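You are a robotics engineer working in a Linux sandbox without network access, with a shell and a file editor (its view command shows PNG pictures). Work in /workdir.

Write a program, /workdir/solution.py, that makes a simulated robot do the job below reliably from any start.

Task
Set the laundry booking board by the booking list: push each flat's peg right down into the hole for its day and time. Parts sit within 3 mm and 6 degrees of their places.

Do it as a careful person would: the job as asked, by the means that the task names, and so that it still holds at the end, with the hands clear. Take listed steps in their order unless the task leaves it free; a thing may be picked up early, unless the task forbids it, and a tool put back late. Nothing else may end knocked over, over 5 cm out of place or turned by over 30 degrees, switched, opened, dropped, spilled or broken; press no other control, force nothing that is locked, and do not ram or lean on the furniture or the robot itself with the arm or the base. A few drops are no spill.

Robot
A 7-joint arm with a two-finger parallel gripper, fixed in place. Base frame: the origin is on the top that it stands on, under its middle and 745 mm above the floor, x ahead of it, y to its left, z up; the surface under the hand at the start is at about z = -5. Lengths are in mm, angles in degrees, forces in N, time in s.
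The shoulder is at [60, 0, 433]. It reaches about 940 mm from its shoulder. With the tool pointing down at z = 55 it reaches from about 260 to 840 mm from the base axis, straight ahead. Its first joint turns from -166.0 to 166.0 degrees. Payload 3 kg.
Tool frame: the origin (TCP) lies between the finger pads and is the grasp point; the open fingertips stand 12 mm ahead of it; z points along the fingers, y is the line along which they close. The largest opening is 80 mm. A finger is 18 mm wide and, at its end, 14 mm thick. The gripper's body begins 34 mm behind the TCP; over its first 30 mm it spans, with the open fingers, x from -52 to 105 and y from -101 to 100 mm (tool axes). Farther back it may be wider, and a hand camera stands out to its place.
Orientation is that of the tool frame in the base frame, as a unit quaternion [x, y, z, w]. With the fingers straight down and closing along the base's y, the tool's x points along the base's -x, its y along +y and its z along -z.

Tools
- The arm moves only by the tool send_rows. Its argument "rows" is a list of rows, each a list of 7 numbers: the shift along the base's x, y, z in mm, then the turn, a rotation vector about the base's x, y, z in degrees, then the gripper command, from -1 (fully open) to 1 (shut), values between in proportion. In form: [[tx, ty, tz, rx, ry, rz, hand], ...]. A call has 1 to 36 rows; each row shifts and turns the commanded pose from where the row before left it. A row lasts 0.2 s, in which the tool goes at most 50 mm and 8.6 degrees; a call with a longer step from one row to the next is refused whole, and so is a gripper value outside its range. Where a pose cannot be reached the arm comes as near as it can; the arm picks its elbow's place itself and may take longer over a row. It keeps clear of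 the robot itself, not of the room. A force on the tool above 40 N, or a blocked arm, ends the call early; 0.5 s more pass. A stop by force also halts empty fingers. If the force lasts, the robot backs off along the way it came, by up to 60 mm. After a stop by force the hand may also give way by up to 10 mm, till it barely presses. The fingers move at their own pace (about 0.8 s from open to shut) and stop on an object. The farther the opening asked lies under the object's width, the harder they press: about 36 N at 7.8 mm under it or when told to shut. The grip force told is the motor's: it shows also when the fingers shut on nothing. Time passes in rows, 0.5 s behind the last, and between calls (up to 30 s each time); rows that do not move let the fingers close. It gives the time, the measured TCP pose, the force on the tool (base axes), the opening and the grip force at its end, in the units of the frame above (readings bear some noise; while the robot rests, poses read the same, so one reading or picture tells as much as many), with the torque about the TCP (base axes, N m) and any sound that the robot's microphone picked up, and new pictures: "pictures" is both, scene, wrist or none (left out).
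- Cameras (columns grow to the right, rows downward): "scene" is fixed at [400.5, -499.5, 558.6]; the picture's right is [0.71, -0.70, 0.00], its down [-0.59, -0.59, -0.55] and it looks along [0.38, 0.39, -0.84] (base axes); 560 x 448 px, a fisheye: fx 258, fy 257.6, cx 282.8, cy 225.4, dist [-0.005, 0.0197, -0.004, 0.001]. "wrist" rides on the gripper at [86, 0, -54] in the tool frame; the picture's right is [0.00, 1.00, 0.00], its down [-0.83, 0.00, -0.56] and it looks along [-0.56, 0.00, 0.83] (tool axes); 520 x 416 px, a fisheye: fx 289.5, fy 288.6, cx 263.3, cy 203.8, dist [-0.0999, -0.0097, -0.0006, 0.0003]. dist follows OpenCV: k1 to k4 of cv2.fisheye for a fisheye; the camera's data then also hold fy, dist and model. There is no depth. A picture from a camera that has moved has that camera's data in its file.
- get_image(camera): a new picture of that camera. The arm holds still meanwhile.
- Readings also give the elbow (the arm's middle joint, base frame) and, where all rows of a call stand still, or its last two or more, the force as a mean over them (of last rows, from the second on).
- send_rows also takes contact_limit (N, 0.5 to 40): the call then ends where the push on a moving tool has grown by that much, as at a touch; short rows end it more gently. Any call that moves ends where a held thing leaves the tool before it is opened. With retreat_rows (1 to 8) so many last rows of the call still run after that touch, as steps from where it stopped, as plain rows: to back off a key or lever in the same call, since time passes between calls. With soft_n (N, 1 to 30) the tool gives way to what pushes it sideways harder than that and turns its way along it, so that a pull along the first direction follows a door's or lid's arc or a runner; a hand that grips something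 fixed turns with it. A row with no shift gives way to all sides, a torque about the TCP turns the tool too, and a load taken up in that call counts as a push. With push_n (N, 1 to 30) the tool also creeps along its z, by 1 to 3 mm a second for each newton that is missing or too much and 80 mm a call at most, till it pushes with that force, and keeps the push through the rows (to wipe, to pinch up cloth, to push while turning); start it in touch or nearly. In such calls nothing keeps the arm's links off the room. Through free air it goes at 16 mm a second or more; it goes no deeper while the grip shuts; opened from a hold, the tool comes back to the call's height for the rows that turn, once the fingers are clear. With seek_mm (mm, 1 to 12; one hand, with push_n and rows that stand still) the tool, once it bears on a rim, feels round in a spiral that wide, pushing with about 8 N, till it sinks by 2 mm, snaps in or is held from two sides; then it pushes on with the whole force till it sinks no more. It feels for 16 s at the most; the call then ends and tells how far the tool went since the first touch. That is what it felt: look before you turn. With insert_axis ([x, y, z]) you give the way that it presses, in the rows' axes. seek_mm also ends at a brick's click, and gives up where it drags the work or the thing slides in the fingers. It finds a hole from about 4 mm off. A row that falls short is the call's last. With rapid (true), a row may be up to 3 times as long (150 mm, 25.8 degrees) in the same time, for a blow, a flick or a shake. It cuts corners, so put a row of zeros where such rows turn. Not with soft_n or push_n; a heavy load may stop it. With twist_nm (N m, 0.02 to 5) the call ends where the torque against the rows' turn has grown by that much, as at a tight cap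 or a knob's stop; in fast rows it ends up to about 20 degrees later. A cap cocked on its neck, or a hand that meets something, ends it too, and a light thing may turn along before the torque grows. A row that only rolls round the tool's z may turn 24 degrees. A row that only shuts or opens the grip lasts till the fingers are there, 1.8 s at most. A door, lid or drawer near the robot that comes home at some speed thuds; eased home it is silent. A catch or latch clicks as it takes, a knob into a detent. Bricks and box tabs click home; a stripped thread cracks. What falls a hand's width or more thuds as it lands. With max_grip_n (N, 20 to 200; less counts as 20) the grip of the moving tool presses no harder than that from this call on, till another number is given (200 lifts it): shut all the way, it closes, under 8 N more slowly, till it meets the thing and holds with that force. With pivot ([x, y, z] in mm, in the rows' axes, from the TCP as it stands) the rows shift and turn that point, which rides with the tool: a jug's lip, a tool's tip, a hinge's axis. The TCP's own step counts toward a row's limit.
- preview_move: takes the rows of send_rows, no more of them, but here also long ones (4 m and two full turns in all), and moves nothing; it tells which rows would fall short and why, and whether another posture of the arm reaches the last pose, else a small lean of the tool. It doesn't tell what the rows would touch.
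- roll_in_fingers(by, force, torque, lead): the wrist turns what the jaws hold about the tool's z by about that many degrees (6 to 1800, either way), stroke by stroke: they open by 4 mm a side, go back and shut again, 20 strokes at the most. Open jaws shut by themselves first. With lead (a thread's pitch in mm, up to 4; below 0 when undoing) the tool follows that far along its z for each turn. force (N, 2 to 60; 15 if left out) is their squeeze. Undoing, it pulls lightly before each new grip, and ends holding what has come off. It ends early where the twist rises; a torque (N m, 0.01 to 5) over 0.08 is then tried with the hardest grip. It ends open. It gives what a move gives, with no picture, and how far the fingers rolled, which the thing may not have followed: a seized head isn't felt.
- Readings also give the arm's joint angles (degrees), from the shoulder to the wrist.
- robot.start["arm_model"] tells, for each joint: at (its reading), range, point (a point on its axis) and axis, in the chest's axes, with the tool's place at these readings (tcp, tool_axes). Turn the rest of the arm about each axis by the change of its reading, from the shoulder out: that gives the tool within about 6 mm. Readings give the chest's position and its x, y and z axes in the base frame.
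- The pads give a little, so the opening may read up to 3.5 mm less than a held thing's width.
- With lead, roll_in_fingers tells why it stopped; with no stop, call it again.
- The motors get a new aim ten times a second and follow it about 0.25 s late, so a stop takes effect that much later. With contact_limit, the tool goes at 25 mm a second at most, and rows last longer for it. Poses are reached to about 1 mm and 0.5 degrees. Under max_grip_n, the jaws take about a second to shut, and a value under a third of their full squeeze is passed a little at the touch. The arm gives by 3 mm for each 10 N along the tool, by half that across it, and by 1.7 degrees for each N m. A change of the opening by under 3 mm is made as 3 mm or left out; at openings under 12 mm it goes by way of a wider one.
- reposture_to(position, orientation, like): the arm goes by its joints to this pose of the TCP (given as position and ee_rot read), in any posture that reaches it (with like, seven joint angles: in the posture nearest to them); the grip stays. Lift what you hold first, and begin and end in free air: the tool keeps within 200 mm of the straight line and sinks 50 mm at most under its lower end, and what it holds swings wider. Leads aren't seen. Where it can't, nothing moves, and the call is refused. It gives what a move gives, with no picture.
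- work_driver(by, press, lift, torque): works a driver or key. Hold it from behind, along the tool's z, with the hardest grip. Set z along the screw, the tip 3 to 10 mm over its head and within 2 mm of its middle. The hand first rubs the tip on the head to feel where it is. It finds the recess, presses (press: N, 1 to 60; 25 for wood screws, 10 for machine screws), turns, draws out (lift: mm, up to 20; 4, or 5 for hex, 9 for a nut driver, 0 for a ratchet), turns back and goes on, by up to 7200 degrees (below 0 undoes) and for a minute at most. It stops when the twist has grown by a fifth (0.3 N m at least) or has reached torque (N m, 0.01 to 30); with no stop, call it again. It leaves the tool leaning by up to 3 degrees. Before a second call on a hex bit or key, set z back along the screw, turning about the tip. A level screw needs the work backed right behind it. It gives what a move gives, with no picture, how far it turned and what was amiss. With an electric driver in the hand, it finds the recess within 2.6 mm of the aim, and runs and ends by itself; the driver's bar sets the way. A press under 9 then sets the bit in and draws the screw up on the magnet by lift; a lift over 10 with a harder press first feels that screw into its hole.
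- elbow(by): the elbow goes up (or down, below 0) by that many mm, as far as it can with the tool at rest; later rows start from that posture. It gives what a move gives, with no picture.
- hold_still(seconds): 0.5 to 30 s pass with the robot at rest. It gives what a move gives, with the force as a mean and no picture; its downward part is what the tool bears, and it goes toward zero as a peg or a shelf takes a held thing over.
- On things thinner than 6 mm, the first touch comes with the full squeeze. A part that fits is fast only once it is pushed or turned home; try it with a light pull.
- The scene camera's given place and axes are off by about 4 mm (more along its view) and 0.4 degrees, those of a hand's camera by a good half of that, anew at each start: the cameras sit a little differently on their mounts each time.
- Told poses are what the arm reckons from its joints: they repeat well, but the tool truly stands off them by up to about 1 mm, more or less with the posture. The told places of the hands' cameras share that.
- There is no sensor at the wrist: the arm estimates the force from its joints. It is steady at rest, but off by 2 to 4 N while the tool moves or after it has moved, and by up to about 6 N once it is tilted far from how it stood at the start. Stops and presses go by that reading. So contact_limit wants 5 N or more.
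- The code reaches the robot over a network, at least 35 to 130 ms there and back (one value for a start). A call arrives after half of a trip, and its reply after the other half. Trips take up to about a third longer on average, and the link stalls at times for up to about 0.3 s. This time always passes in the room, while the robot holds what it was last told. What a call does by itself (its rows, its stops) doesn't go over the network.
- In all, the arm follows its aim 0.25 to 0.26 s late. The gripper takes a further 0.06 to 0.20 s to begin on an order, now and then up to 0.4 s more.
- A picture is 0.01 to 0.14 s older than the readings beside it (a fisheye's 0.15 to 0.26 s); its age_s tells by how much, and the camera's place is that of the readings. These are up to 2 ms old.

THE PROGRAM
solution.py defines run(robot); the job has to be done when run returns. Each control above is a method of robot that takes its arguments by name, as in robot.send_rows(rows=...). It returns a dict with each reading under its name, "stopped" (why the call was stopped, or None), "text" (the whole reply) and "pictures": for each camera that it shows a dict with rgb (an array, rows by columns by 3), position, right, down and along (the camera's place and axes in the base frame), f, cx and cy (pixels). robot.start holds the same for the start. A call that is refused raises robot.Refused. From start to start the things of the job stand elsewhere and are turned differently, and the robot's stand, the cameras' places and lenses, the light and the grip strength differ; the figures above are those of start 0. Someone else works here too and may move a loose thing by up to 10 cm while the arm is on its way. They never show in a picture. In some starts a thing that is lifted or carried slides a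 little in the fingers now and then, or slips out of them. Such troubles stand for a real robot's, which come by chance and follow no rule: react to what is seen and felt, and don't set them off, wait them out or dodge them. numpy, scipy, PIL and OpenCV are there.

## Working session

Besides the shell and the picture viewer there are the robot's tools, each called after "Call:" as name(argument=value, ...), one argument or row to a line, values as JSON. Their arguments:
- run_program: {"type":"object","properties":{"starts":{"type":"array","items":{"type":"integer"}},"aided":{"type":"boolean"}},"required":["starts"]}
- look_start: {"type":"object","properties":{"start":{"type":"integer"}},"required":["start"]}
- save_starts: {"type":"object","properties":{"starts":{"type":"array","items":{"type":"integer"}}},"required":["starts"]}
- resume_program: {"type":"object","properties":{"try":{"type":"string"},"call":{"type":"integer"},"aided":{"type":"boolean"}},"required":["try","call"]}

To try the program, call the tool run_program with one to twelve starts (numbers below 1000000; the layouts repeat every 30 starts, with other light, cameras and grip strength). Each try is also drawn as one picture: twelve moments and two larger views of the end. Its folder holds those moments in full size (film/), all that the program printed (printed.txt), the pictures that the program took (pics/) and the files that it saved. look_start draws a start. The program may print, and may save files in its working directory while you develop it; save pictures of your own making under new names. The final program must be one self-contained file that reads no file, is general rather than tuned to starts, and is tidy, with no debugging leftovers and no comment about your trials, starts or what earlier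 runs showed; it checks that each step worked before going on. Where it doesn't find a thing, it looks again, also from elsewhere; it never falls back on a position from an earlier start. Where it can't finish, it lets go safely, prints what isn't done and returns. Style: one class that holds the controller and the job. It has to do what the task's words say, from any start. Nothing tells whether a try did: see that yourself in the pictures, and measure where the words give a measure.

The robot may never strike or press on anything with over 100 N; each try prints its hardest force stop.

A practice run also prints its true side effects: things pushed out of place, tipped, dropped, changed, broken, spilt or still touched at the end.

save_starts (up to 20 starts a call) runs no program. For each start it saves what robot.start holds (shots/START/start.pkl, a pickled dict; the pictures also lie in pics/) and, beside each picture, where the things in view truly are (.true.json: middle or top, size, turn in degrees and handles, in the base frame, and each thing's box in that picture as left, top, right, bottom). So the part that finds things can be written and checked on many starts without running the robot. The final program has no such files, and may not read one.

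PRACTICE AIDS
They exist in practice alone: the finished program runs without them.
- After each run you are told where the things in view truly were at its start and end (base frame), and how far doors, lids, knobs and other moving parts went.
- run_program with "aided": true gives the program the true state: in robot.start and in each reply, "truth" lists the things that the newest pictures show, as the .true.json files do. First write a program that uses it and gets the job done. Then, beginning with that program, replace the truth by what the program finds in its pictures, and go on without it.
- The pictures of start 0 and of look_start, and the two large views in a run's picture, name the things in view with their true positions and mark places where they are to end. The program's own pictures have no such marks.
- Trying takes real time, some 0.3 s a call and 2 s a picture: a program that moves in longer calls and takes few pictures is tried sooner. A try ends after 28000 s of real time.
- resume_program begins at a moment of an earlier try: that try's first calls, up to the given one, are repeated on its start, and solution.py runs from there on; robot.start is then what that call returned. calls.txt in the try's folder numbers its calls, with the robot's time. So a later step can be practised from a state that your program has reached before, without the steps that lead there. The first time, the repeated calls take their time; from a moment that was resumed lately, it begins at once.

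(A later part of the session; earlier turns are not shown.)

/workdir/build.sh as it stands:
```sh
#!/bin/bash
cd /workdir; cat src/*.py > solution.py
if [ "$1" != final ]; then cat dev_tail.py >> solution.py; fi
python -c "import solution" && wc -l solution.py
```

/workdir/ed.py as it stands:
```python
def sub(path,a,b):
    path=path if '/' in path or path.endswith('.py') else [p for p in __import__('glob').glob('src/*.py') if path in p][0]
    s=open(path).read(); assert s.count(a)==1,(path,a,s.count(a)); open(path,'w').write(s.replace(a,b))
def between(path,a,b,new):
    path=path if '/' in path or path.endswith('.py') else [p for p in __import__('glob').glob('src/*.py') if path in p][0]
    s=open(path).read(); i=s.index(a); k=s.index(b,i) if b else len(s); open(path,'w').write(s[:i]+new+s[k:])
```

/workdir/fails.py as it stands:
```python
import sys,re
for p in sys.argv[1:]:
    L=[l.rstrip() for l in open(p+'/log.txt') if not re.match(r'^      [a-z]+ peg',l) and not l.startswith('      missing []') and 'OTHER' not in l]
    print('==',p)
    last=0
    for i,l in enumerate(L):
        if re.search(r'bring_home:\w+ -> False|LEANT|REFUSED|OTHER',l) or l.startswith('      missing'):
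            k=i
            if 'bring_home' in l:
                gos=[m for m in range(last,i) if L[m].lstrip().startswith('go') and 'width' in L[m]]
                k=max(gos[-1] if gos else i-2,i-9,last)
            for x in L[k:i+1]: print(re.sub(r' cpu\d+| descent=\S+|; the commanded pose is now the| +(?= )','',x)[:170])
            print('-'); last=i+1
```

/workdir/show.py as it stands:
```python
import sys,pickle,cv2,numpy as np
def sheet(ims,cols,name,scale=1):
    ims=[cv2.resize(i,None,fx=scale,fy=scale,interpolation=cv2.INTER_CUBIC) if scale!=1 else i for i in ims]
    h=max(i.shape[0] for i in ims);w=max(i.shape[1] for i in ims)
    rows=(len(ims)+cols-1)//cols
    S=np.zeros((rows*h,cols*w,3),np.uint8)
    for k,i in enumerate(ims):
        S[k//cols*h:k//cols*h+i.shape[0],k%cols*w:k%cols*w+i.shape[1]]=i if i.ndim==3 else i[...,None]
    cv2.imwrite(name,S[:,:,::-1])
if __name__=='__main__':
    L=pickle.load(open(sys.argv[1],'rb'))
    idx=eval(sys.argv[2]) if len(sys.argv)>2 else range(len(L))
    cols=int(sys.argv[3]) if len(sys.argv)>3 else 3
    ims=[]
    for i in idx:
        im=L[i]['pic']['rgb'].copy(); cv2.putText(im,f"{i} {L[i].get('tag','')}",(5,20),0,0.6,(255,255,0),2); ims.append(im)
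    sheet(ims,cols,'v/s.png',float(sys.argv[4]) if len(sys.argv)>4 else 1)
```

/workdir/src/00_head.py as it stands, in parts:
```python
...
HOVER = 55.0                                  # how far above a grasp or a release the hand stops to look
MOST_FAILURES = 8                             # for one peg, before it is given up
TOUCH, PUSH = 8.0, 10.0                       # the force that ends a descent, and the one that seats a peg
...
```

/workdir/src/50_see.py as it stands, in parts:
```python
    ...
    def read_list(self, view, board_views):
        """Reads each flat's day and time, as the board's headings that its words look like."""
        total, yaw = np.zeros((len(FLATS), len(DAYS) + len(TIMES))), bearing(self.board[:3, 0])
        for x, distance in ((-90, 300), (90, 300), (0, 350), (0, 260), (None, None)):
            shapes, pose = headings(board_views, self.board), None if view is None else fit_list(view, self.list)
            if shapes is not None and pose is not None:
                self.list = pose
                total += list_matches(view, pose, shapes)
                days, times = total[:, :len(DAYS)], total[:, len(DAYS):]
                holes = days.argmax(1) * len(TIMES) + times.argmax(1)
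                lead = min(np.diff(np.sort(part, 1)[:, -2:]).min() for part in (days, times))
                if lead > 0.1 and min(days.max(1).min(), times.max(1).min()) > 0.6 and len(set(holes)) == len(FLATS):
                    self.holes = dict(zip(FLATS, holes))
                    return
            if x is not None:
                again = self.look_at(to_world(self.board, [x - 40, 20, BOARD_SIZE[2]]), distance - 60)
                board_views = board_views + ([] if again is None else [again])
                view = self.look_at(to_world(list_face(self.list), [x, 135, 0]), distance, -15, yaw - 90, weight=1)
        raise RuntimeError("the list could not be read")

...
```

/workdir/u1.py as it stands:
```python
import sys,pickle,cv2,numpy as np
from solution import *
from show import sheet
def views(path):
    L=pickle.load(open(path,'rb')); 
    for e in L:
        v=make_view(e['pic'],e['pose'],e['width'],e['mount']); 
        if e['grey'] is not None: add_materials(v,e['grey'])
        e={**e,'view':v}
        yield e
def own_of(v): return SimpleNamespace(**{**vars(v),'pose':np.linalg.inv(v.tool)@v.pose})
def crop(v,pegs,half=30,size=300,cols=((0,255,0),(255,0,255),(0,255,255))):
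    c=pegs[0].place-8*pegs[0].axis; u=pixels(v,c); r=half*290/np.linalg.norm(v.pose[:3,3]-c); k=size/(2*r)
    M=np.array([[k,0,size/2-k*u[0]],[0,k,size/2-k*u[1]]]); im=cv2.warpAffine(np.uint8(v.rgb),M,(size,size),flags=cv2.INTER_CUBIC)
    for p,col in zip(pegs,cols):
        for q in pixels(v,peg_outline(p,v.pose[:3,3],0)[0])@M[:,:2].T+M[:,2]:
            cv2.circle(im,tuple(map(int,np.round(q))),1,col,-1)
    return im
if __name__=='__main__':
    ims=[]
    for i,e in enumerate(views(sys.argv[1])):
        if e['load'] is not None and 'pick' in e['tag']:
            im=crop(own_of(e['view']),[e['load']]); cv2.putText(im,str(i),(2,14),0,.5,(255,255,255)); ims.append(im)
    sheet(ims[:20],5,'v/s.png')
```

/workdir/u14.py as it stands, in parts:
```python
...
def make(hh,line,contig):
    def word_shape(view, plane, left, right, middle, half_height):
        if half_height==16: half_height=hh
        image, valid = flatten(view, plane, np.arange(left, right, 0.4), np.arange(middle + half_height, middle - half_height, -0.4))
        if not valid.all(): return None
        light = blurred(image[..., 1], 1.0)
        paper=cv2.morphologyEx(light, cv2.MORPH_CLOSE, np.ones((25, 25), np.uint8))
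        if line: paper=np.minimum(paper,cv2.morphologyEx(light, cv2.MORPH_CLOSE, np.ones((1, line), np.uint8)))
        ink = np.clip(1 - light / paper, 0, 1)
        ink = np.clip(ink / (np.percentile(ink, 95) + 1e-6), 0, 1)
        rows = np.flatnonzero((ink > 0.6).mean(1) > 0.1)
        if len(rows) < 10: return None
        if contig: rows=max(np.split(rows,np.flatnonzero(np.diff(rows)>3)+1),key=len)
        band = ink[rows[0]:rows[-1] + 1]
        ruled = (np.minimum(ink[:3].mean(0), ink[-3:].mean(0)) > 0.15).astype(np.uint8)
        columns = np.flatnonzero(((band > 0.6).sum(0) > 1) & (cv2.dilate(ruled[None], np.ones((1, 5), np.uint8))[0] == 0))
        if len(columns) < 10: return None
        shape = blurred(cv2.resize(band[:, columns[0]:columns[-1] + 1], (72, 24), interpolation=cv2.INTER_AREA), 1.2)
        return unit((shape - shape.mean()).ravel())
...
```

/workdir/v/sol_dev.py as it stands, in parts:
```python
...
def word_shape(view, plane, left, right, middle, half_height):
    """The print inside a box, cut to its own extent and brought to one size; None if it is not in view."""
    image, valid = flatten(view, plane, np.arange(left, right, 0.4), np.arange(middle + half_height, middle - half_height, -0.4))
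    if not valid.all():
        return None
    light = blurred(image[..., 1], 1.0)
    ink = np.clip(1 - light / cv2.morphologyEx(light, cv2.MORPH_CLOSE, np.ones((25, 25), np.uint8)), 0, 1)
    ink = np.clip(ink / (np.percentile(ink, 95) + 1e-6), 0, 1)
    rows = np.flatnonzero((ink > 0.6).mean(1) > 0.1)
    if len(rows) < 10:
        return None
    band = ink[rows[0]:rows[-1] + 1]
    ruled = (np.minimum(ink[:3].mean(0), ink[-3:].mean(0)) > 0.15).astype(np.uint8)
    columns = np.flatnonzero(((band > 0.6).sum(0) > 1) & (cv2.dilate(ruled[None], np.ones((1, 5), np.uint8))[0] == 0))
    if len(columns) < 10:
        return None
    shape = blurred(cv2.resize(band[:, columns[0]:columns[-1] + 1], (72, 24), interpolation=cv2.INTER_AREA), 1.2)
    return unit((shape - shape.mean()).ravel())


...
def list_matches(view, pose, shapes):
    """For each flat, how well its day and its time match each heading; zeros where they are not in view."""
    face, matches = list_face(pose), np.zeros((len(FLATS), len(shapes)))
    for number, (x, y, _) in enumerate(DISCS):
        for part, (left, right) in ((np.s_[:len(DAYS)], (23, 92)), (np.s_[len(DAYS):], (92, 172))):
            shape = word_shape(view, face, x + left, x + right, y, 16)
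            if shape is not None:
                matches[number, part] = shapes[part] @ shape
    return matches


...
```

```bash
cd /workdir && python - <<'EOF'
from ed import *
sub('22_list','''    ink = np.clip(1 - light / cv2.morphologyEx(light, cv2.MORPH_CLOSE, np.ones((25, 25), np.uint8)), 0, 1)
''','''    # Whatever is too broad or too long for a stroke is shadow on the paper.
    paper = np.minimum(*(cv2.morphologyEx(light, cv2.MORPH_CLOSE, np.ones(size, np.uint8)) for size in ((25, 25), (1, 85))))
    ink = np.clip(1 - light / (paper + 1e-6), 0, 1)
''')
sub('22_list','''    if len(rows) < 10:
        return None
    band''','''    rows = max(np.split(rows, np.flatnonzero(np.diff(rows) > 3) + 1), key=len)
    if len(rows) < 10:
        return None
    band''')
sub('22_list','zeros where they are not in view','zeros where they are not legible')
sub('22_list','''            if shape is not None:
                matches''','''            if shape is not None and (shapes[part] @ shape).max() > 0.5:
                matches''')
sub('50_see','''        for x, distance in ((-90, 300), (90, 300), (0, 350), (0, 260), (None, None)):''','''        for x, distance, tilt in ((-90, 300, -15), (90, 300, 5), (-40, 350, 10), (0, 260, -15), (None, None, None)):''')
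sub('50_see','distance, -15, yaw - 90, weight=1)','distance, tilt, yaw - 90, weight=1)')
EOF
./build.sh && python u13.py | tail -12; python fails.py runs/025_start125 runs/025_start127 runs/025_start128 | cut -c1-200 | head -90
```

```text
1772 solution.py
024_start117 y231  | 20 0.91 +0.21
024_start91 y242  | 20 0.85 +0.17
025_start120 y241  | 20 0.93 +0.22
025_start122 y240  | 20 0.79 +0.18
025_start125 y244  | 20 0.90 +0.19
025_start126 y206  | 20 0.82 +0.18 | 20 0.76 +0.18 | 20 0.79 +0.22 | 20 0.82 +0.17 | 17 0.80 +0.20
025_start127 y240  | 20 0.88 +0.20
025_start128 y246  | 20 0.90 +0.18
025_start129 y235  | 20 0.87 +0.22
025_start132 y234  | 20 0.83 +0.24
025_start133 y233  | 20 0.93 +0.25
correct pct [0.76 0.8  0.87 0.96] lead [0.17 0.19 0.21 0.56] wrong tops [] 0
== runs/025_start125
 go 24 {width=26.0 cost=19.4 gap=7.0 opening=40.0 tilt=0} hang 0
 469s p67 confirm:white -> True peg[165.4 470.7 34.9][ 0 0 100] q0.87 e66 l97
 ! 268 send_rows {} stopped in row 4: the held thing left the tool; the commande [165.4 470.6 98.9] [-0.7 0.2 -1.3] 0.0
 p67 load [0. 0. 9.] 0.0 -> LOST w0.0
 476s p67 pick:white -> False
476s p67 bring_home:white -> False
-
 go 12 {width=26.0 cost=133.0 gap=4.2 opening=40.0 tilt=51} hang -39
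 631s p91 confirm:white -> True peg[195.3 467.4 37.9][100 -6 0] q0.98 e88 l152
 p92 load [-4.7 0. 3.8] -39.0 -> [-6.1 0.2 3.7] -39.0 q0.76 w24.8
 637s p92 pick:white -> True
 ! 367 reposture_to {} the held thing left the tool [ 62.1 547.3 66.1] [-1. -0.2 2. ] 0.0
 go 40 None
 p92 load [-6.1 0.2 3.7] -39.0 -> LOST w0.0
648s p92 bring_home:white -> False
-
 go 4 {width=26.0 cost=142.4 gap=6.3 opening=40.0 tilt=-25} hang 65
 708s p102 confirm:white -> True peg[ 63.9 500.1 7.9][ 35 -94 0] q0.76 e66 l128
 p103 load [-0.2 0. 8.9] 65.0 -> [0.4 0.1 9. ] 65.0 q0.77 w24.8
 714s p103 pick:white -> True
 ! 400 reposture_to {} the held thing left the tool [ 50.9 521.1 55.7] [-0.4 -1.4 -0.5] 0.0
 go 18 None
 p103 load [0.4 0.1 9. ] 65.0 -> LOST w0.0
718s p103 bring_home:white -> False
-
 go 10 {width=26.0 cost=229.0 gap=7.0 opening=40.0 tilt=0} hang -90
 790s p114 confirm:white -> False None
 790s p114 pick:white -> False
790s p114 bring_home:white -> False
-
== runs/025_start127
 go 21 {width=16.0 cost=253.9 gap=4.9 opening=30.0 tilt=62} hang -118
 376s p58 confirm:yellow -> True peg[653.9 192. 5. ][ 0 0 -100] q0.76 e44 l121
 p59 load [-22.8 0. 16.7] -118.0 -> [-22.8 0. 16.7] -118.0 q0.00 w15.9
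 382s p59 pick:yellow -> True
 ! 216 reposture_to {} the held thing left the tool [663.5 206.4 56. ] [-0.4 -1. 1.5] 0.0
 go 21 None
 p59 load [-22.8 0. 16.7] -118.0 -> LOST w0.0
388s p59 bring_home:yellow -> False
-
 go 12 {width=16.0 cost=238.8 gap=4.9 opening=30.0 tilt=62} hang -118
 454s p69 confirm:white -> True peg[305.7 260.7 5. ][ 0 0 -100] q0.99 e72 l121
 p70 load [-22.8 0. 16.7] -118.0 -> [-23.8 0. 16.7] -118.0 q0.54 w15.9
 461s p70 pick:white -> True
 go 23 {yaw=40.0 lean=95.0 cost=20.7 tilt=-23}
 p71 load [-23.8 0. 16.7] -118.0 -> [-23.8 0.1 15.7] -118.0 q0.43 w15.9
 478s p72 confirm:white -> False None
478s p72 bring_home:white -> False
-
== runs/025_start128
 go 24 {width=26.0 cost=19.1 gap=7.0 opening=40.0 tilt=0} hang 0
 118s p19 confirm:brown -> True peg[689.5 -42.1 34.8][ 0 0 100] q0.79 e46 l97
 ! 58 send_rows {} stopped in row 4: the held thing left the tool; the commande [689.1 -41.3 98.7] [-1.3 -1. -1.6] 0.0
 p19 load [0. 0. 9.] 0.0 -> LOST w0.0
 125s p19 pick:brown -> False
125s p19 bring_home:brown -> False
-
 go 24 {width=26.0 cost=27.0 gap=7.0 opening=40.0 tilt=0} hang 0
 192s p29 confirm:blue -> True peg[736.4 4.6 34.8][ 0 0 100] q0.89 e57 l97
 ! 93 send_rows {} stopped in row 4: the held thing left the tool; the commande [736.8 4.1 98.2] [-1.4 -0.8 -0.9] 0.0
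 p29 load [0. 0. 9.] 0.0 -> LOST w0.0
 198s p29 pick:blue -> False
198s p29 bring_home:blue -> False
-
 go 24 {width=26.0 cost=19.4 gap=7.0 opening=40.0 tilt=0} hang 0
 432s p63 confirm:white -> True peg[235.5 360.3 34.8][ 0 0 100] q0.78 e57 l97
 p64 load [0. 0. 9.] 0.0 -> [2. 0.2 9.1] 0.0 q0.63 w24.9
 438s p64 pick:white -> True
 p65 load [2. 0.2 9.1] 0.0 -> [ 1.1 0.2 16.5] 1.2 q0.81 w24.6
 go 40 {yaw=0.0 lean=0.0 cost=20.1 tilt=1}
 p66 load [ 1.1 0.2 16.5] 1.2 -> [ 1.1 0.2 16.5] 1.2 q0.68 w24.6
 450s p67 confirm:white -> True peg[147.4 452. 26.8][ 0 0 100] q0.81 e73 l127
450s p67 bring_home:white -> False
-
```

```bash
cd /workdir && sed -i 's/^MOST_FAILURES = 8 /MOST_FAILURES = 12/' src/00_head.py && grep -n MOST_FAILURES src/00_head.py && ./build.sh
```

```text
72:MOST_FAILURES = 12                            # for one peg, before it is given up
1772 solution.py
```

Call:
run_program(
  starts=[156,134,135,137,139,140,143,144,148,149],
)

```text
start 156: the program ran to its end; ended at 427 s after 289 calls; force stops 0; side effects: none; picture: runs/026_start156/film.png
truly, at the start (base frame, mm): booking board middle [418.0, 276.0, 11.0], turned 135.0 degrees; red booking peg middle [615.0, -16.0, 24.0], turned 136.0 degrees; yellow booking peg middle [329.0, 545.0, 8.0], turned 136.0 degrees; blue booking peg middle [575.0, 108.0, 16.0], turned 175.0 degrees; green booking peg middle [660.0, 31.0, 24.0], turned 136.0 degrees; white booking peg middle [100.0, 441.0, 16.0], turned 66.0 degrees; orange booking peg middle [182.0, 419.0, 24.0], turned 135.0 degrees; black booking peg middle [705.0, 77.0, 24.0], turned 136.0 degrees; pink booking peg middle [166.0, 553.0, 16.0], turned 2.0 degrees; purple booking peg middle [228.0, 465.0, 24.0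], turned 135.0 degrees; beige peg block middle [205.0, 488.0, 10.0], turned 135.0 degrees
truly, at the end (base frame, mm): booking board middle [418.0, 276.0, 11.0], turned 135.0 degrees; red booking peg middle [450.0, 350.0, 26.0], turned -178.0 degrees; yellow booking peg middle [471.0, 177.0, 26.0], turned -121.0 degrees; blue booking peg middle [347.0, 378.0, 26.0], turned -130.0 degrees; green booking peg middle [515.0, 285.0, 26.0], turned 176.0 degrees; white booking peg middle [276.0, 372.0, 26.0], turned 61.0 degrees; orange booking peg middle [444.0, 280.0, 26.0], turned 95.0 degrees; black booking peg middle [341.0, 307.0, 26.0], turned 152.0 degrees; pink booking peg middle [353.0, 448.0, 26.0], turned -23.0 degrees; purple booking peg middle [510.0, 215.0, 26.0], turned 74.0 degrees; booking list middle [300.0, 101.0, 128.0], turned 135.0 degrees; beige peg block middle [205.0, 488.0, 10.0], turned 135.0 degrees
Not done: these pegs are not in their holes: brown
cpu 92.24677366 pictures 63 failures {} surveys 2 events {}

start 134: the program ran to its end; ended at 482 s after 333 calls; force stops 0; side effects: none; picture: runs/026_start134/film.png
truly, at the start (base frame, mm): booking board middle [476.0, 274.0, 11.0], turned 132.0 degrees; red booking peg middle [677.0, -5.0, 24.0], turned 135.0 degrees; yellow booking peg middle [364.0, 573.0, 16.0], turned -100.0 degrees; blue booking peg middle [701.0, 110.0, 24.0], turned 135.0 degrees; green booking peg middle [723.0, 41.0, 24.0], turned 135.0 degrees; white booking peg middle [230.0, 487.0, 24.0], turned 135.0 degrees; orange booking peg middle [252.0, 419.0, 24.0], turned 135.0 degrees; black booking peg middle [824.0, 87.0, 16.0], turned 56.0 degrees; pink booking peg middle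 [256.0, 614.0, 8.0], turned -128.0 degrees; purple booking peg middle [298.0, 465.0, 24.0], turned 135.0 degrees; brown booking peg middle [605.0, 92.0, 8.0], turned -140.0 degrees; booking list middle [300.0, 95.0, 128.0], turned 135.0 degrees; brown peg block middle [700.0, 64.0, 10.0], turned 135.0 degrees
truly, at the end (base frame, mm): booking board middle [476.0, 274.0, 11.0], turned 132.0 degrees; red booking peg middle [511.0, 348.0, 26.0], turned -170.0 degrees; yellow booking peg middle [525.0, 174.0, 26.0], turned -179.0 degrees; blue booking peg middle [410.0, 380.0, 26.0], turned 175.0 degrees; green booking peg middle [574.0, 279.0, 26.0], turned 160.0 degrees; white booking peg middle [340.0, 377.0, 26.0], turned 120.0 degrees; orange booking peg middle [504.0, 277.0, 26.0], turned 85.0 degrees; black booking peg middle [401.0, 309.0, 26.0], turned 31.0 degrees; pink booking peg middle [419.0, 449.0, 26.0], turned -32.0 degrees; purple booking peg middle [565.0, 210.0, 26.0], turned 90.0 degrees; brown booking peg middle [432.0, 274.0, 26.0], turned 120.0 degrees; beige peg block middle [276.0, 488.0, 10.0], turned 135.0 degrees; booking list middle [300.0, 95.0, 128.0], turned 135.0 degrees
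The board is set by the list.
cpu 76.715648258 pictures 77 failures {} surveys 2 events {}

start 135: the program ran to its end; ended at 623 s after 435 calls; force stops 0; side effects: none; picture: runs/026_start135/film.png
truly, at the start (base frame, mm): booking board middle [467.0, 279.0, 11.0], turned 135.0 degrees; red booking peg middle [684.0, -12.0, 24.0], turned 128.0 degrees; yellow booking peg middle [352.0, 513.0, 24.0], turned 125.0 degrees; blue booking peg middle [722.0, 99.0, 24.0], turned 128.0 degrees; green booking peg middle [736.0, 28.0, 24.0], turned 128.0 degrees; white booking peg middle [235.0, 509.0, 24.0], turned 125.0 degrees; orange booking peg middle [160.0, 367.0, 16.0], turned 102.0 degrees; black booking peg middle [853.0, 118.0, 8.0], turned -55.0 degrees; pink booking peg middle [255.0, 657.0, 16.0], turned 59.0 degrees; purple booking peg middle [299.0, 476.0, 24.0], turned 125.0 degrees; brown booking peg middle [593.0, 61.0, 16.0], turned -22.0 degrees; beige peg block middle [280.0, 502.0, 10.0], turned 125.0 degrees; booking list middle [324.0, 98.0, 128.0], turned 134.0 degrees
truly, at the end (base frame, mm): booking board middle [467.0, 279.0, 11.0], turned 135.0 degrees; red booking peg middle [500.0, 355.0, 26.0], turned 168.0 degrees; yellow booking peg middle [520.0, 180.0, 26.0], turned 80.0 degrees; blue booking peg middle [398.0, 382.0, 26.0], turned -172.0 degrees; green booking peg middle [565.0, 289.0, 26.0], turned 153.0 degrees; white booking peg middle [327.0, 376.0, 26.0], turned 123.0 degrees; orange booking peg middle [494.0, 284.0, 26.0], turned 130.0 degrees; black booking peg middle [392.0, 311.0, 26.0], turned -7.0 degrees; pink booking peg middle [404.0, 453.0, 26.0], turned -174.0 degrees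; purple booking peg middle [558.0, 218.0, 26.0], turned 75.0 degrees; brown booking peg middle [424.0, 279.0, 26.0], turned 3.0 degrees; booking list middle [324.0, 98.0, 128.0], turned 134.0 degrees
The board is set by the list.
cpu 98.878995468 pictures 93 failures {} surveys 2 events {}

start 137: the program ran to its end; ended at 904 s after 601 calls; force stops 0; side effects: none; picture: runs/026_start137/film.png
truly, at the start (base frame, mm): booking board middle [519.0, 224.0, 11.0], turned 136.0 degrees; red booking peg middle [714.0, -47.0, 24.0], turned 145.0 degrees; yellow booking peg middle [442.0, 578.0, 16.0], turned 156.0 degrees; blue booking peg middle [719.0, 70.0, 24.0], turned 145.0 degrees; green booking peg middle [859.0, -42.0, 16.0], turned 25.0 degrees; white booking peg middle [265.0, 452.0, 24.0], turned 135.0 degrees; orange booking peg middle [288.0, 384.0, 24.0], turned 135.0 degrees; black booking peg middle [789.0, 59.0, 24.0], turned 145.0 degrees; pink booking peg middle [331.0, 576.0, 16.0], turned 50.0 degrees; purple booking peg middle [334.0, 430.0, 24.0], turned 135.0 degrees; brown booking peg middle [681.0, 16.0, 24.0], turned 145.0 degrees; booking list middle [331.0, 84.0, 128.0], turned 134.0 degrees; beige peg block middle [311.0, 453.0, 10.0], turned 135.0 degrees
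truly, at the end (base frame, mm): booking board middle [519.0, 224.0, 11.0], turned 136.0 degrees; red booking peg middle [551.0, 299.0, 26.0], turned -175.0 degrees; yellow booking peg middle [574.0, 126.0, 26.0], turned 172.0 degrees; blue booking peg middle [447.0, 326.0, 26.0], turned -178.0 degrees; green booking peg middle [617.0, 236.0, 26.0], turned -23.0 degrees; white booking peg middle [377.0, 320.0, 26.0], turned 100.0 degrees; orange booking peg middle [546.0, 229.0, 26.0], turned 97.0 degrees; black booking peg middle [442.0, 255.0, 26.0], turned 110.0 degrees; pink booking peg middle [453.0, 396.0, 26.0], turned 34.0 degrees; purple booking peg middle [612.0, 165.0, 26.0], turned 85.0 degrees; brown booking peg middle [476.0, 223.0, 26.0], turned 170.0 degrees; booking list middle [331.0, 84.0, 128.0], turned 134.0 degrees; brown peg block middle [726.0, 25.0, 10.0], turned 145.0 degrees; beige peg block middle [311.0, 452.0, 10.0], turned 135.0 degrees
The board is set by the list.
cpu 217.16894052 pictures 136 failures {'blue': 1, 'green': 2, 'orange': 1} surveys 6 events {'send:stopped in row 4: the held thi': 2, 'repo:the held thing left the tool; ': 2}

start 139: the program ran to its end; ended at 568 s after 390 calls; force stops 0; side effects: none; picture: runs/026_start139/film.png
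truly, at the start (base frame, mm): booking board middle [461.0, 266.0, 11.0], turned 133.0 degrees; red booking peg middle [678.0, -28.0, 24.0], turned 129.0 degrees; yellow booking peg middle [327.0, 534.0, 24.0], turned 141.0 degrees; blue booking peg middle [731.0, 178.0, 16.0], turned -171.0 degrees; green booking peg middle [728.0, 14.0, 24.0], turned 129.0 degrees; white booking peg middle [216.0, 499.0, 24.0], turned 141.0 degrees; orange booking peg middle [245.0, 434.0, 24.0], turned 141.0 degrees; black booking peg middle [825.0, 100.0, 8.0], turned -44.0 degrees; pink booking peg middle [324.0, 626.0, 8.0], turned 139.0 degrees; purple booking peg middle [286.0, 484.0, 24.0], turned 141.0 degrees; brown booking peg middle [662.0, 42.0, 24.0], turned 129.0 degrees; beige peg block middle [261.0, 504.0, 10.0], turned 141.0 degrees; booking list middle [308.0, 96.0, 128.0], turned 135.0 degrees
truly, at the end (base frame, mm): booking board middle [461.0, 266.0, 11.0], turned 133.0 degrees; red booking peg middle [496.0, 339.0, 26.0], turned -170.0 degrees; yellow booking peg middle [513.0, 165.0, 26.0], turned 76.0 degrees; blue booking peg middle [395.0, 370.0, 26.0], turned -131.0 degrees; green booking peg middle [559.0, 273.0, 26.0], turned 170.0 degrees; white booking peg middle [324.0, 367.0, 26.0], turned 130.0 degrees; orange booking peg middle [488.0, 269.0, 26.0], turned 91.0 degrees; black booking peg middle [387.0, 299.0, 26.0], turned 69.0 degrees; pink booking peg middle [402.0, 441.0, 26.0], turned 32.0 degrees; purple booking peg middle [551.0, 202.0, 26.0], turned 91.0 degrees; brown booking peg middle [417.0, 266.0, 26.0], turned 134.0 degrees; booking list middle [308.0, 96.0, 128.0], turned 135.0 degrees; beige peg block middle [261.0,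 504.0, 10.0], turned 141.0 degrees
The board is set by the list.
cpu 108.64112804 pictures 92 failures {'white': 1} surveys 3 events {'send:stopped in row 4: the held thi': 1}

start 140: the program ran to its end; ended at 792 s after 572 calls; force stops 0; side effects: none; picture: runs/026_start140/film.png
truly, at the start (base frame, mm): booking board middle [476.0, -209.0, 11.0], turned 87.0 degrees; red booking peg middle [433.0, -542.0, 24.0], turned 94.0 degrees; yellow booking peg middle [665.0, 70.0, 16.0], turned -20.0 degrees; blue booking peg middle [668.0, -469.0, 16.0], turned 165.0 degrees; green booking peg middle [498.0, -538.0, 24.0], turned 94.0 degrees; white booking peg middle [306.0, 147.0, 16.0], turned 109.0 degrees; orange booking peg middle [383.0, 63.0, 16.0], turned 173.0 degrees; black booking peg middle [563.0, -533.0, 24.0], turned 94.0 degrees; pink booking peg middle [504.0, 195.0, 8.0], turned -172.0 degrees; purple booking peg middle [490.0, 68.0, 24.0], turned 90.0 degrees; brown booking peg middle [461.0, -476.0, 24.0], turned 94.0 degrees; beige peg block middle [490.0, 100.0, 10.0], turned 90.0 degrees; booking list middle [228.0, -203.0, 128.0], turned 90.0 degrees
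truly, at the end (base frame, mm): booking board middle [476.0, -209.0, 11.0], turned 87.0 degrees; red booking peg middle [554.0, -183.0, 26.0], turned 133.0 degrees; yellow booking peg middle [439.0, -316.0, 26.0], turned -64.0 degrees; blue booking peg middle [503.0, -88.0, 26.0], turned -141.0 degrees; green booking peg middle [550.0, -274.0, 26.0], turned 114.0 degrees; white booking peg middle [452.0, -40.0, 26.0], turned -48.0 degrees; orange booking peg middle [498.0, -226.0, 26.0], turned 131.0 degrees; black booking peg middle [447.0, -132.0, 26.0], turned 120.0 degrees; pink booking peg middle [560.0, -45.0, 26.0], turned 17.0 degrees; purple booking peg middle [493.0, -318.0, 26.0], turned 37.0 degrees; brown booking peg middle [446.0, -177.0, 26.0], turned 115.0 degrees; booking list middle [228.0, -203.0, 128.0], turned 90.0 degrees; brown peg block middle [496.0, -506.0, 10.0], turned 94.0 degrees; beige peg block middle [490.0, 100.0, 10.0], turned 90.0 degrees
The board is set by the list.
cpu 147.28790343 pictures 124 failures {'black': 1, 'pink': 1} surveys 4 events {'send:stopped in row 4: the held thi': 1, 'repo:the held thing left the tool; ': 1}

start 143: the program ran to its end; ended at 689 s after 495 calls; force stops 0; side effects: none; picture: runs/026_start143/film.png
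truly, at the start (base frame, mm): booking board middle [552.0, 204.0, 11.0], turned 134.0 degrees; red booking peg middle [747.0, -135.0, 16.0], turned 179.0 degrees; yellow booking peg middle [415.0, 441.0, 24.0], turned 135.0 degrees; blue booking peg middle [744.0, 86.0, 8.0], turned -11.0 degrees; green booking peg middle [793.0, -30.0, 24.0], turned 135.0 degrees; white booking peg middle [301.0, 416.0, 24.0], turned 135.0 degrees; orange booking peg middle [320.0, 268.0, 8.0], turned 167.0 degrees; black booking peg middle [856.0, 96.0, 8.0], turned 133.0 degrees; pink booking peg middle [257.0, 542.0, 16.0], turned -170.0 degrees; purple booking peg middle [369.0, 395.0, 24.0], turned 135.0 degrees; brown booking peg middle [694.0, 20.0, 16.0], turned 69.0 degrees; beige peg block middle [346.0, 417.0, 10.0], turned 135.0 degrees
truly, at the end (base frame, mm): booking board middle [552.0, 204.0, 11.0], turned 134.0 degrees; red booking peg middle [585.0, 278.0, 26.0], turned -122.0 degrees; yellow booking peg middle [604.0, 104.0, 26.0], turned 89.0 degrees; blue booking peg middle [483.0, 307.0, 26.0], turned -178.0 degrees; green booking peg middle [649.0, 212.0, 26.0], turned 160.0 degrees; white booking peg middle [413.0, 302.0, 26.0], turned 140.0 degrees; orange booking peg middle [578.0, 207.0, 26.0], turned -148.0 degrees; black booking peg middle [476.0, 236.0, 26.0], turned 167.0 degrees; pink booking peg middle [490.0, 377.0, 26.0], turned 42.0 degrees; purple booking peg middle [643.0, 140.0, 26.0], turned 100.0 degrees; brown booking peg middle [508.0, 202.0, 26.0], turned 74.0 degrees; booking list middle [352.0, 64.0, 128.0], turned 136.0 degrees
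The board is set by the list.
cpu 94.451685729 pictures 103 failures {} surveys 2 events {}

start 144: the program ran to its end; ended at 570 s after 387 calls; force stops 0; side effects: none; picture: runs/026_start144/film.png
truly, at the start (base frame, mm): booking board middle [512.0, 224.0, 11.0], turned 139.0 degrees; red booking peg middle [712.0, -40.0, 24.0], turned 135.0 degrees; yellow booking peg middle [377.0, 571.0, 8.0], turned 130.0 degrees; blue booking peg middle [736.0, 75.0, 24.0], turned 135.0 degrees; green booking peg middle [758.0, 6.0, 24.0], turned 135.0 degrees; white booking peg middle [245.0, 465.0, 24.0], turned 137.0 degrees; orange booking peg middle [269.0, 398.0, 24.0], turned 137.0 degrees; black booking peg middle [833.0, -13.0, 8.0], turned -137.0 degrees; pink booking peg middle [290.0, 513.0, 24.0], turned 137.0 degrees; purple booking peg middle [314.0, 445.0, 24.0], turned 137.0 degrees; brown booking peg middle [626.0, -13.0, 16.0], turned -110.0 degrees; booking list middle [343.0, 60.0, 128.0], turned 135.0 degrees; beige peg block middle [291.0, 467.0, 10.0], turned 137.0 degrees
truly, at the end (base frame, mm): booking board middle [512.0, 224.0, 11.0], turned 139.0 degrees; red booking peg middle [539.0, 300.0, 26.0], turned 171.0 degrees; yellow booking peg middle [571.0, 129.0, 26.0], turned -111.0 degrees; blue booking peg middle [434.0, 321.0, 26.0], turned -174.0 degrees; green booking peg middle [609.0, 240.0, 26.0], turned 155.0 degrees; white booking peg middle [364.0, 312.0, 26.0], turned 111.0 degrees; orange booking peg middle [538.0, 229.0, 26.0], turned 96.0 degrees; black booking peg middle [433.0, 250.0, 26.0], turned -8.0 degrees; pink booking peg middle [436.0, 392.0, 26.0], turned 107.0 degrees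; purple booking peg middle [607.0, 169.0, 26.0], turned 61.0 degrees; brown booking peg middle [468.0, 220.0, 26.0], turned -74.0 degrees; booking list middle [343.0, 60.0, 128.0], turned 135.0 degrees; brown peg block middle [735.0, 29.0, 10.0], turned 135.0 degrees; beige peg block middle [290.0, 467.0, 10.0], turned 137.0 degrees
The board is set by the list.
cpu 109.119229875 pictures 91 failures {'purple': 1} surveys 3 events {}

start 148: the program ran to its end; ended at 409 s after 283 calls; force stops 0; side effects: none; picture: runs/026_start148/film.png
truly, at the start (base frame, mm): booking board middle [496.0, 321.0, 16.0], turned -2.0 degrees; red booking peg middle [168.0, 375.0, 29.0], turned 0.0 degrees; yellow booking peg middle [738.0, 184.0, 13.0], turned -178.0 degrees; blue booking peg middle [232.0, 277.0, 29.0], turned 0.0 degrees; green booking peg middle [168.0, 310.0, 29.0], turned 0.0 degrees; white booking peg middle [810.0, 347.0, 29.0], turned -2.0 degrees; orange booking peg middle [748.0, 381.0, 29.0], turned -2.0 degrees; black booking peg middle [205.0, 203.0, 21.0], turned 180.0 degrees; pink booking peg middle [811.0, 178.0, 21.0], turned -162.0 degrees; purple booking peg middle [745.0, 316.0, 29.0], turned -2.0 degrees; brown booking peg middle [239.0, 417.0, 21.0], turned 102.0 degrees; brown peg block middle [200.0, 310.0, 15.0], turned 0.0 degrees; booking list middle [520.0, 557.0, 133.0], turned -1.0 degrees
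truly, at the end (base frame, mm): booking board middle [496.0, 321.0, 16.0], turned -2.0 degrees; red booking peg middle [524.0, 245.0, 31.0], turned -76.0 degrees; yellow booking peg middle [389.0, 357.0, 31.0], turned -130.0 degrees; blue booking peg middle [617.0, 296.0, 31.0], turned -31.0 degrees; green booking peg middle [431.0, 248.0, 31.0], turned -40.0 degrees; white booking peg middle [665.0, 348.0, 31.0], turned -2.0 degrees; orange booking peg middle [480.0, 300.0, 31.0], turned 8.0 degrees; black booking peg middle [205.0, 203.0, 21.0], turned 180.0 degrees; pink booking peg middle [662.0, 240.0, 31.0], turned -157.0 degrees; purple booking peg middle [388.0, 302.0, 31.0], turned 18.0 degrees; brown booking peg middle [527.0, 353.0, 31.0], turned 72.0 degrees; booking list middle [520.0, 557.0, 133.0], turned -1.0 degrees
Not done: these pegs are not in their holes: black
cpu 77.140483452 pictures 65 failures {} surveys 2 events {}

start 149: the program ran to its end; ended at 522 s after 378 calls; force stops 0; side effects: none; picture: runs/026_start149/film.png
truly, at the start (base frame, mm): booking board middle [478.0, -118.0, 11.0], turned 88.0 degrees; red booking peg middle [454.0, -544.0, 16.0], turned 147.0 degrees; yellow booking peg middle [549.0, 188.0, 24.0], turned 89.0 degrees; blue booking peg middle [537.0, -366.0, 24.0], turned 91.0 degrees; green booking peg middle [495.0, -474.0, 16.0], turned -176.0 degrees; white booking peg middle [452.0, 254.0, 24.0], turned 89.0 degrees; orange booking peg middle [353.0, 197.0, 8.0], turned 92.0 degrees; black booking peg middle [570.0, -429.0, 24.0], turned 91.0 degrees; pink booking peg middle [518.0, 252.0, 24.0], turned 89.0 degrees; purple booking peg middle [484.0, 189.0, 24.0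], turned 89.0 degrees; brown booking peg middle [471.0, -367.0, 24.0], turned 91.0 degrees; booking list middle [234.0, -84.0, 128.0], turned 89.0 degrees; beige peg block middle [484.0, 221.0, 10.0], turned 89.0 degrees
truly, at the end (base frame, mm): booking board middle [478.0, -118.0, 11.0], turned 88.0 degrees; red booking peg middle [555.0, -90.0, 26.0], turned 19.0 degrees; yellow booking peg middle [443.0, -226.0, 26.0], turned 35.0 degrees; blue booking peg middle [504.0, 3.0, 26.0], turned 141.0 degrees; green booking peg middle [552.0, -183.0, 26.0], turned -145.0 degrees; white booking peg middle [451.0, 51.0, 26.0], turned 29.0 degrees; orange booking peg middle [500.0, -135.0, 26.0], turned 49.0 degrees; black booking peg middle [448.0, -41.0, 26.0], turned 71.0 degrees; pink booking peg middle [559.0, 48.0, 26.0], turned 69.0 degrees; purple booking peg middle [497.0, -227.0, 26.0], turned 34.0 degrees; brown booking peg middle [446.0, -87.0, 26.0], turned 111.0 degrees; booking list middle [234.0, -84.0, 128.0], turned 89.0 degrees
The board is set by the list.
cpu 82.952372504 pictures 83 failures {} surveys 2 events {}
```

```bash
cd /workdir && grep -A12 'survey ->' runs/026_start156/log.txt | cut -c1-150; grep -A12 'survey ->' runs/026_start148/log.txt | cut -c1-150; cat u11.py; ls shots | head -50; python - <<'EOF'
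import json,glob
for s in (6,28):
    for f in glob.glob(f'shots/{s}/pics/*.true.json'):
        for t in json.load(open(f)) if isinstance(json.load(open(f)),list) else json.load(open(f)).get('things',[]):
            if any(c in t['name'] for c in('brown','black')): print(s,f[-18:],{k:v for k,v in t.items() if k!='handles'})
EOF
```

```text
84s p14 survey -> None 
      green peg[659.1  29.6  35.9][  0   0 100] q0.96 e70 l277 board[-344.3    3.6   40. ]
      yellow peg[337.6 552.4   8.9][70 71  0] q0.90 e72 l575 board[ 252.5 -139.7   13. ]
      black peg[704.8  76.1  35.9][  0   0 100] q0.92 e68 l277 board[-343.7  -61.5   40. ]
      purple peg[228.4 464.8  35.9][  0   0 100] q0.92 e66 l374 board[268.   -0.5  40. ]
      orange peg[182.3 418.5  35.9][  0   0 100] q0.90 e52 l332 board[268.   64.8  40. ]
      red peg[614.2 -17.5  35.9][  0   0 100] q0.95 e68 l277 board[-345.6   68.8   40. ]
      blue peg[574.6 107.4  27.9][  0   0 100] q0.78 e64 l468 board[-229.5    8.2   32. ]
      white peg[100.2 440.1  27.9][  0   0 100] q0.82 e53 l397 board[341.4 107.5  32. ]
      pink peg[166.1 552.8  27.9][  0   0 100] q0.79 e53 l396 board[374.3 -18.8  32. ]
      brown peg[488.5 -49.    5.9][   0    0 -100] q0.68 e34 l245 board[-278.9  179.8   10. ]
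      missing [] blocks [array([300.,  -1.,  -0.]), array([-312.5,    3.7,   -0. ])] cpu23
  go 4 {width=26.0 cost=15.2 gap=7.0 opening=40.0 descent=55.0 tilt=0} hang 0
--
395s p63 survey -> None 
      purple peg[509.9 214.1  37.9][  0   0 100] q0.90 e86 l383 board[-108.3  -21.7   42. ]
      red peg[450.4 349.8  37.9][  0   0 100] q0.89 e83 l347 board[ 29.7 -75.8  42. ]
      blue peg[347.  377.   37.9][  0   0 100] q0.79 e76 l374 board[122.  -22.1  42. ]
      orange peg[444.6 278.9  37.9][  0   0 100] q0.87 e76 l368 board[-16.3 -21.4  42. ]
      yellow peg[471.2 175.8  37.9][  0   0 100] q0.83 e74 l385 board[-107.9   32.8   42. ]
      green peg[515.4 284.8  37.9][  0   0 100] q0.91 e73 l301 board[-62.3 -75.6  42. ]
      black peg[341.4 305.9  37.9][  0   0 100] q0.69 e68 l378 board[75.8 32.3 42. ]
      white peg[276.2 371.2  37.9][  0   0 100] q0.58 e52 l376 board[168.1  32.   42. ]
      pink peg[352.7 447.9  37.9][  0   0 100] q0.51 e36 l308 board[168.  -76.3  42. ]
      brown peg[488.9 -49.3   5.9][   0    0 -100] q0.66 e34 l392 board[-279.4  179.7   10. ]
      missing [] blocks [array([300.3,   1.1,  -0. ]), array([-313.1,    4.1,   -0. ])] cpu39
78s p15 survey -> None 
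      pink peg[810.  178.2  32.1][  0   0 100] q0.86 e75 l483 board[ 319.3 -133.2   32. ]
      green peg[167.1 308.6  40.1][  0   0 100] q0.96 e69 l375 board[-327.2  -22.2   40. ]
      blue peg[231.3 275.3  40.1][  0   0 100] q0.96 e62 l335 board[-261.9  -53.6   40. ]
      orange peg[746.  381.2  40.1][  0   0 100] q0.89 e65 l377 board[249.3  67.8  40. ]
      purple peg[743.2 316.5  40.1][  0   0 100] q0.95 e69 l274 board[248.4   3.   40. ]
      red peg[167.3 373.9  40.1][  0   0 100] q0.95 e68 l376 board[-329.   43.   40.]
      brown peg[238.2 415.6  32.1][  0   0 100] q0.81 e65 l450 board[-259.3   86.9   32. ]
      white peg[809.1 346.9  40.1][  0   0 100] q0.86 e62 l277 board[313.4  35.5  40. ]
      yellow peg[736.5 173.3  13.1][   3 -100    0] q0.91 e73 l571 board[ 246.  -140.3   13. ]
      black peg[203.5 201.7  32.1][  0   0 100] q0.70 e44 l385 board[-287.5 -128.    32. ]
      missing [] blocks [array([-294.8,  -21.4,   -0. ]), array([279.7,   2.2,  -0. ])] cpu19
  go 22 {width=26.0 cost=24.8 gap=7.0 opening=40.0 descent=55.0 tilt=0} hang 0
--
386s p65 survey -> None 
      red peg[522.1 244.3  42.1][  0   0 100] q0.92 e88 l377 board[ 29.6 -75.8  42. ]
      purple peg[385.8 301.9  42.1][  0   0 100] q0.94 e88 l385 board[-108.3  -22.3   42. ]
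      green peg[429.8 247.1  42.1][  0   0 100] q0.93 e87 l384 board[-62.8 -75.8  42. ]
      blue peg[615.4 295.6  42.1][  0   0 100] q0.90 e87 l375 board[121.3 -21.7  42. ]
      orange peg[477.9 299.1  42.1][  0   0 100] q0.90 e87 l379 board[-16.2 -22.3  42. ]
      yellow peg[387.3 356.1  42.1][  0   0 100] q0.88 e86 l386 board[-108.5   31.9   42. ]
      brown peg[525.6 352.2  42.1][  0   0 100] q0.84 e82 l380 board[29.8 32.2 42. ]
      pink peg[660.1 239.8  42.1][  0   0 100] q0.71 e69 l373 board[167.7 -76.1  42. ]
      black peg[203.7 202.2  32.1][  0   0 100] q0.83 e44 l214 board[-287.4 -127.4   32. ]
      white peg[663.7 347.9  42.1][  0   0 100] q0.51 e42 l342 board[168.  32.  42.]
      missing [] blocks [array([-294.9,  -21. ,   -0. ]), array([280.2,   1.8,  -0. ])] cpu24
from u1 import *
def job_at(path,i):
    e=pickle.load(open(path,'rb'))[i]
    st={'position':e['pose'][:3,3],'ee_rot':Rotation.from_matrix(e['pose'][:3,:3]).as_quat(),'joint angles':e['q'],'width':e['width'],'pictures':{'wrist':e['pic']}}
    j=BookingJob(SimpleNamespace(start=st,Refused=Exception))
    for k in ('mount','grey','load','board','list','blocks','pegs'): setattr(j,k,e[k])
    j.table_z=j.board[2,3]; j.unknown=0.; j.holes=dict(zip(FLATS,[11,0,16,5,18,7,12,20,1,9])); return j,e
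0
1
10
11
12
13
14
15
16
17
18
19
2
20
21
22
23
24
25
26
27
28
29
3
4
5
6
7
8
9
6 00_wrist.true.json {'name': 'black booking peg', 'centre': [705.0, 77.0, 24.0], 'size': [26.0, 26.0, 42.0], 'yaw': 136.0, 'tilt': 0, 'foot_top_z': [3.0, 45.0]}
6 00_wrist.true.json {'name': 'brown booking peg', 'centre': [490.0, -47.0, 16.0], 'size': [26.0, 26.0, 42.0], 'yaw': -55.0, 'tilt': 180, 'foot_top_z': [-5.0, 37.0]}
6 00_scene.true.json {'name': 'black booking peg', 'centre': [705.0, 77.0, 24.0], 'size': [26.0, 26.0, 42.0], 'yaw': 136.0, 'tilt': 0, 'foot_top_z': [3.0, 45.0], 'box': [474, 297, 485, 308]}
6 00_scene.true.json {'name': 'brown booking peg', 'centre': [490.0, -47.0, 16.0], 'size': [26.0, 26.0, 42.0], 'yaw': -55.0, 'tilt': 180, 'foot_top_z': [-5.0, 37.0], 'box': [409, 280, 420, 291]}
28 00_wrist.true.json {'name': 'black booking peg', 'centre': [205.0, 203.0, 21.0], 'size': [26.0, 26.0, 42.0], 'yaw': 180.0, 'tilt': 0, 'foot_top_z': [0.0, 42.0], 'box': [108, 105, 133, 131]}
28 00_wrist.true.json {'name': 'brown booking peg', 'centre': [239.0, 417.0, 21.0], 'size': [26.0, 26.0, 42.0], 'yaw': 102.0, 'tilt': 0, 'foot_top_z': [0.0, 42.0], 'box': [279, 120, 303, 147]}
28 00_wrist.true.json {'name': 'brown peg block', 'centre': [200.0, 310.0, 15.0], 'size': [120.0, 186.0, 30.0], 'yaw': 0.0, 'tilt': 0, 'foot_top_z': [0.0, 30.0], 'box': [113, 51, 282, 156]}
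28 00_scene.true.json {'name': 'black booking peg', 'centre': [205.0, 203.0, 21.0], 'size': [26.0, 26.0, 42.0], 'yaw': 180.0, 'tilt': 0, 'foot_top_z': [0.0, 42.0], 'box': [62, 365, 77, 379]}
28 00_scene.true.json {'name': 'brown booking peg', 'centre': [239.0, 417.0, 21.0], 'size': [26.0, 26.0, 42.0], 'yaw': 102.0, 'tilt': 0, 'foot_top_z': [0.0, 42.0], 'box': [39, 332, 50, 345]}
28 00_scene.true.json {'name': 'brown peg block', 'centre': [200.0, 310.0, 15.0], 'size': [120.0, 186.0, 30.0], 'yaw': 0.0, 'tilt': 0, 'foot_top_z': [0.0, 30.0], 'box': [23, 327, 92, 400]}
```

```bash
cd /workdir && python show.py runs/026_start156/log.pkl "[6,7,8,9,10,11,12,13]" 4
```

```text
(no output)
```

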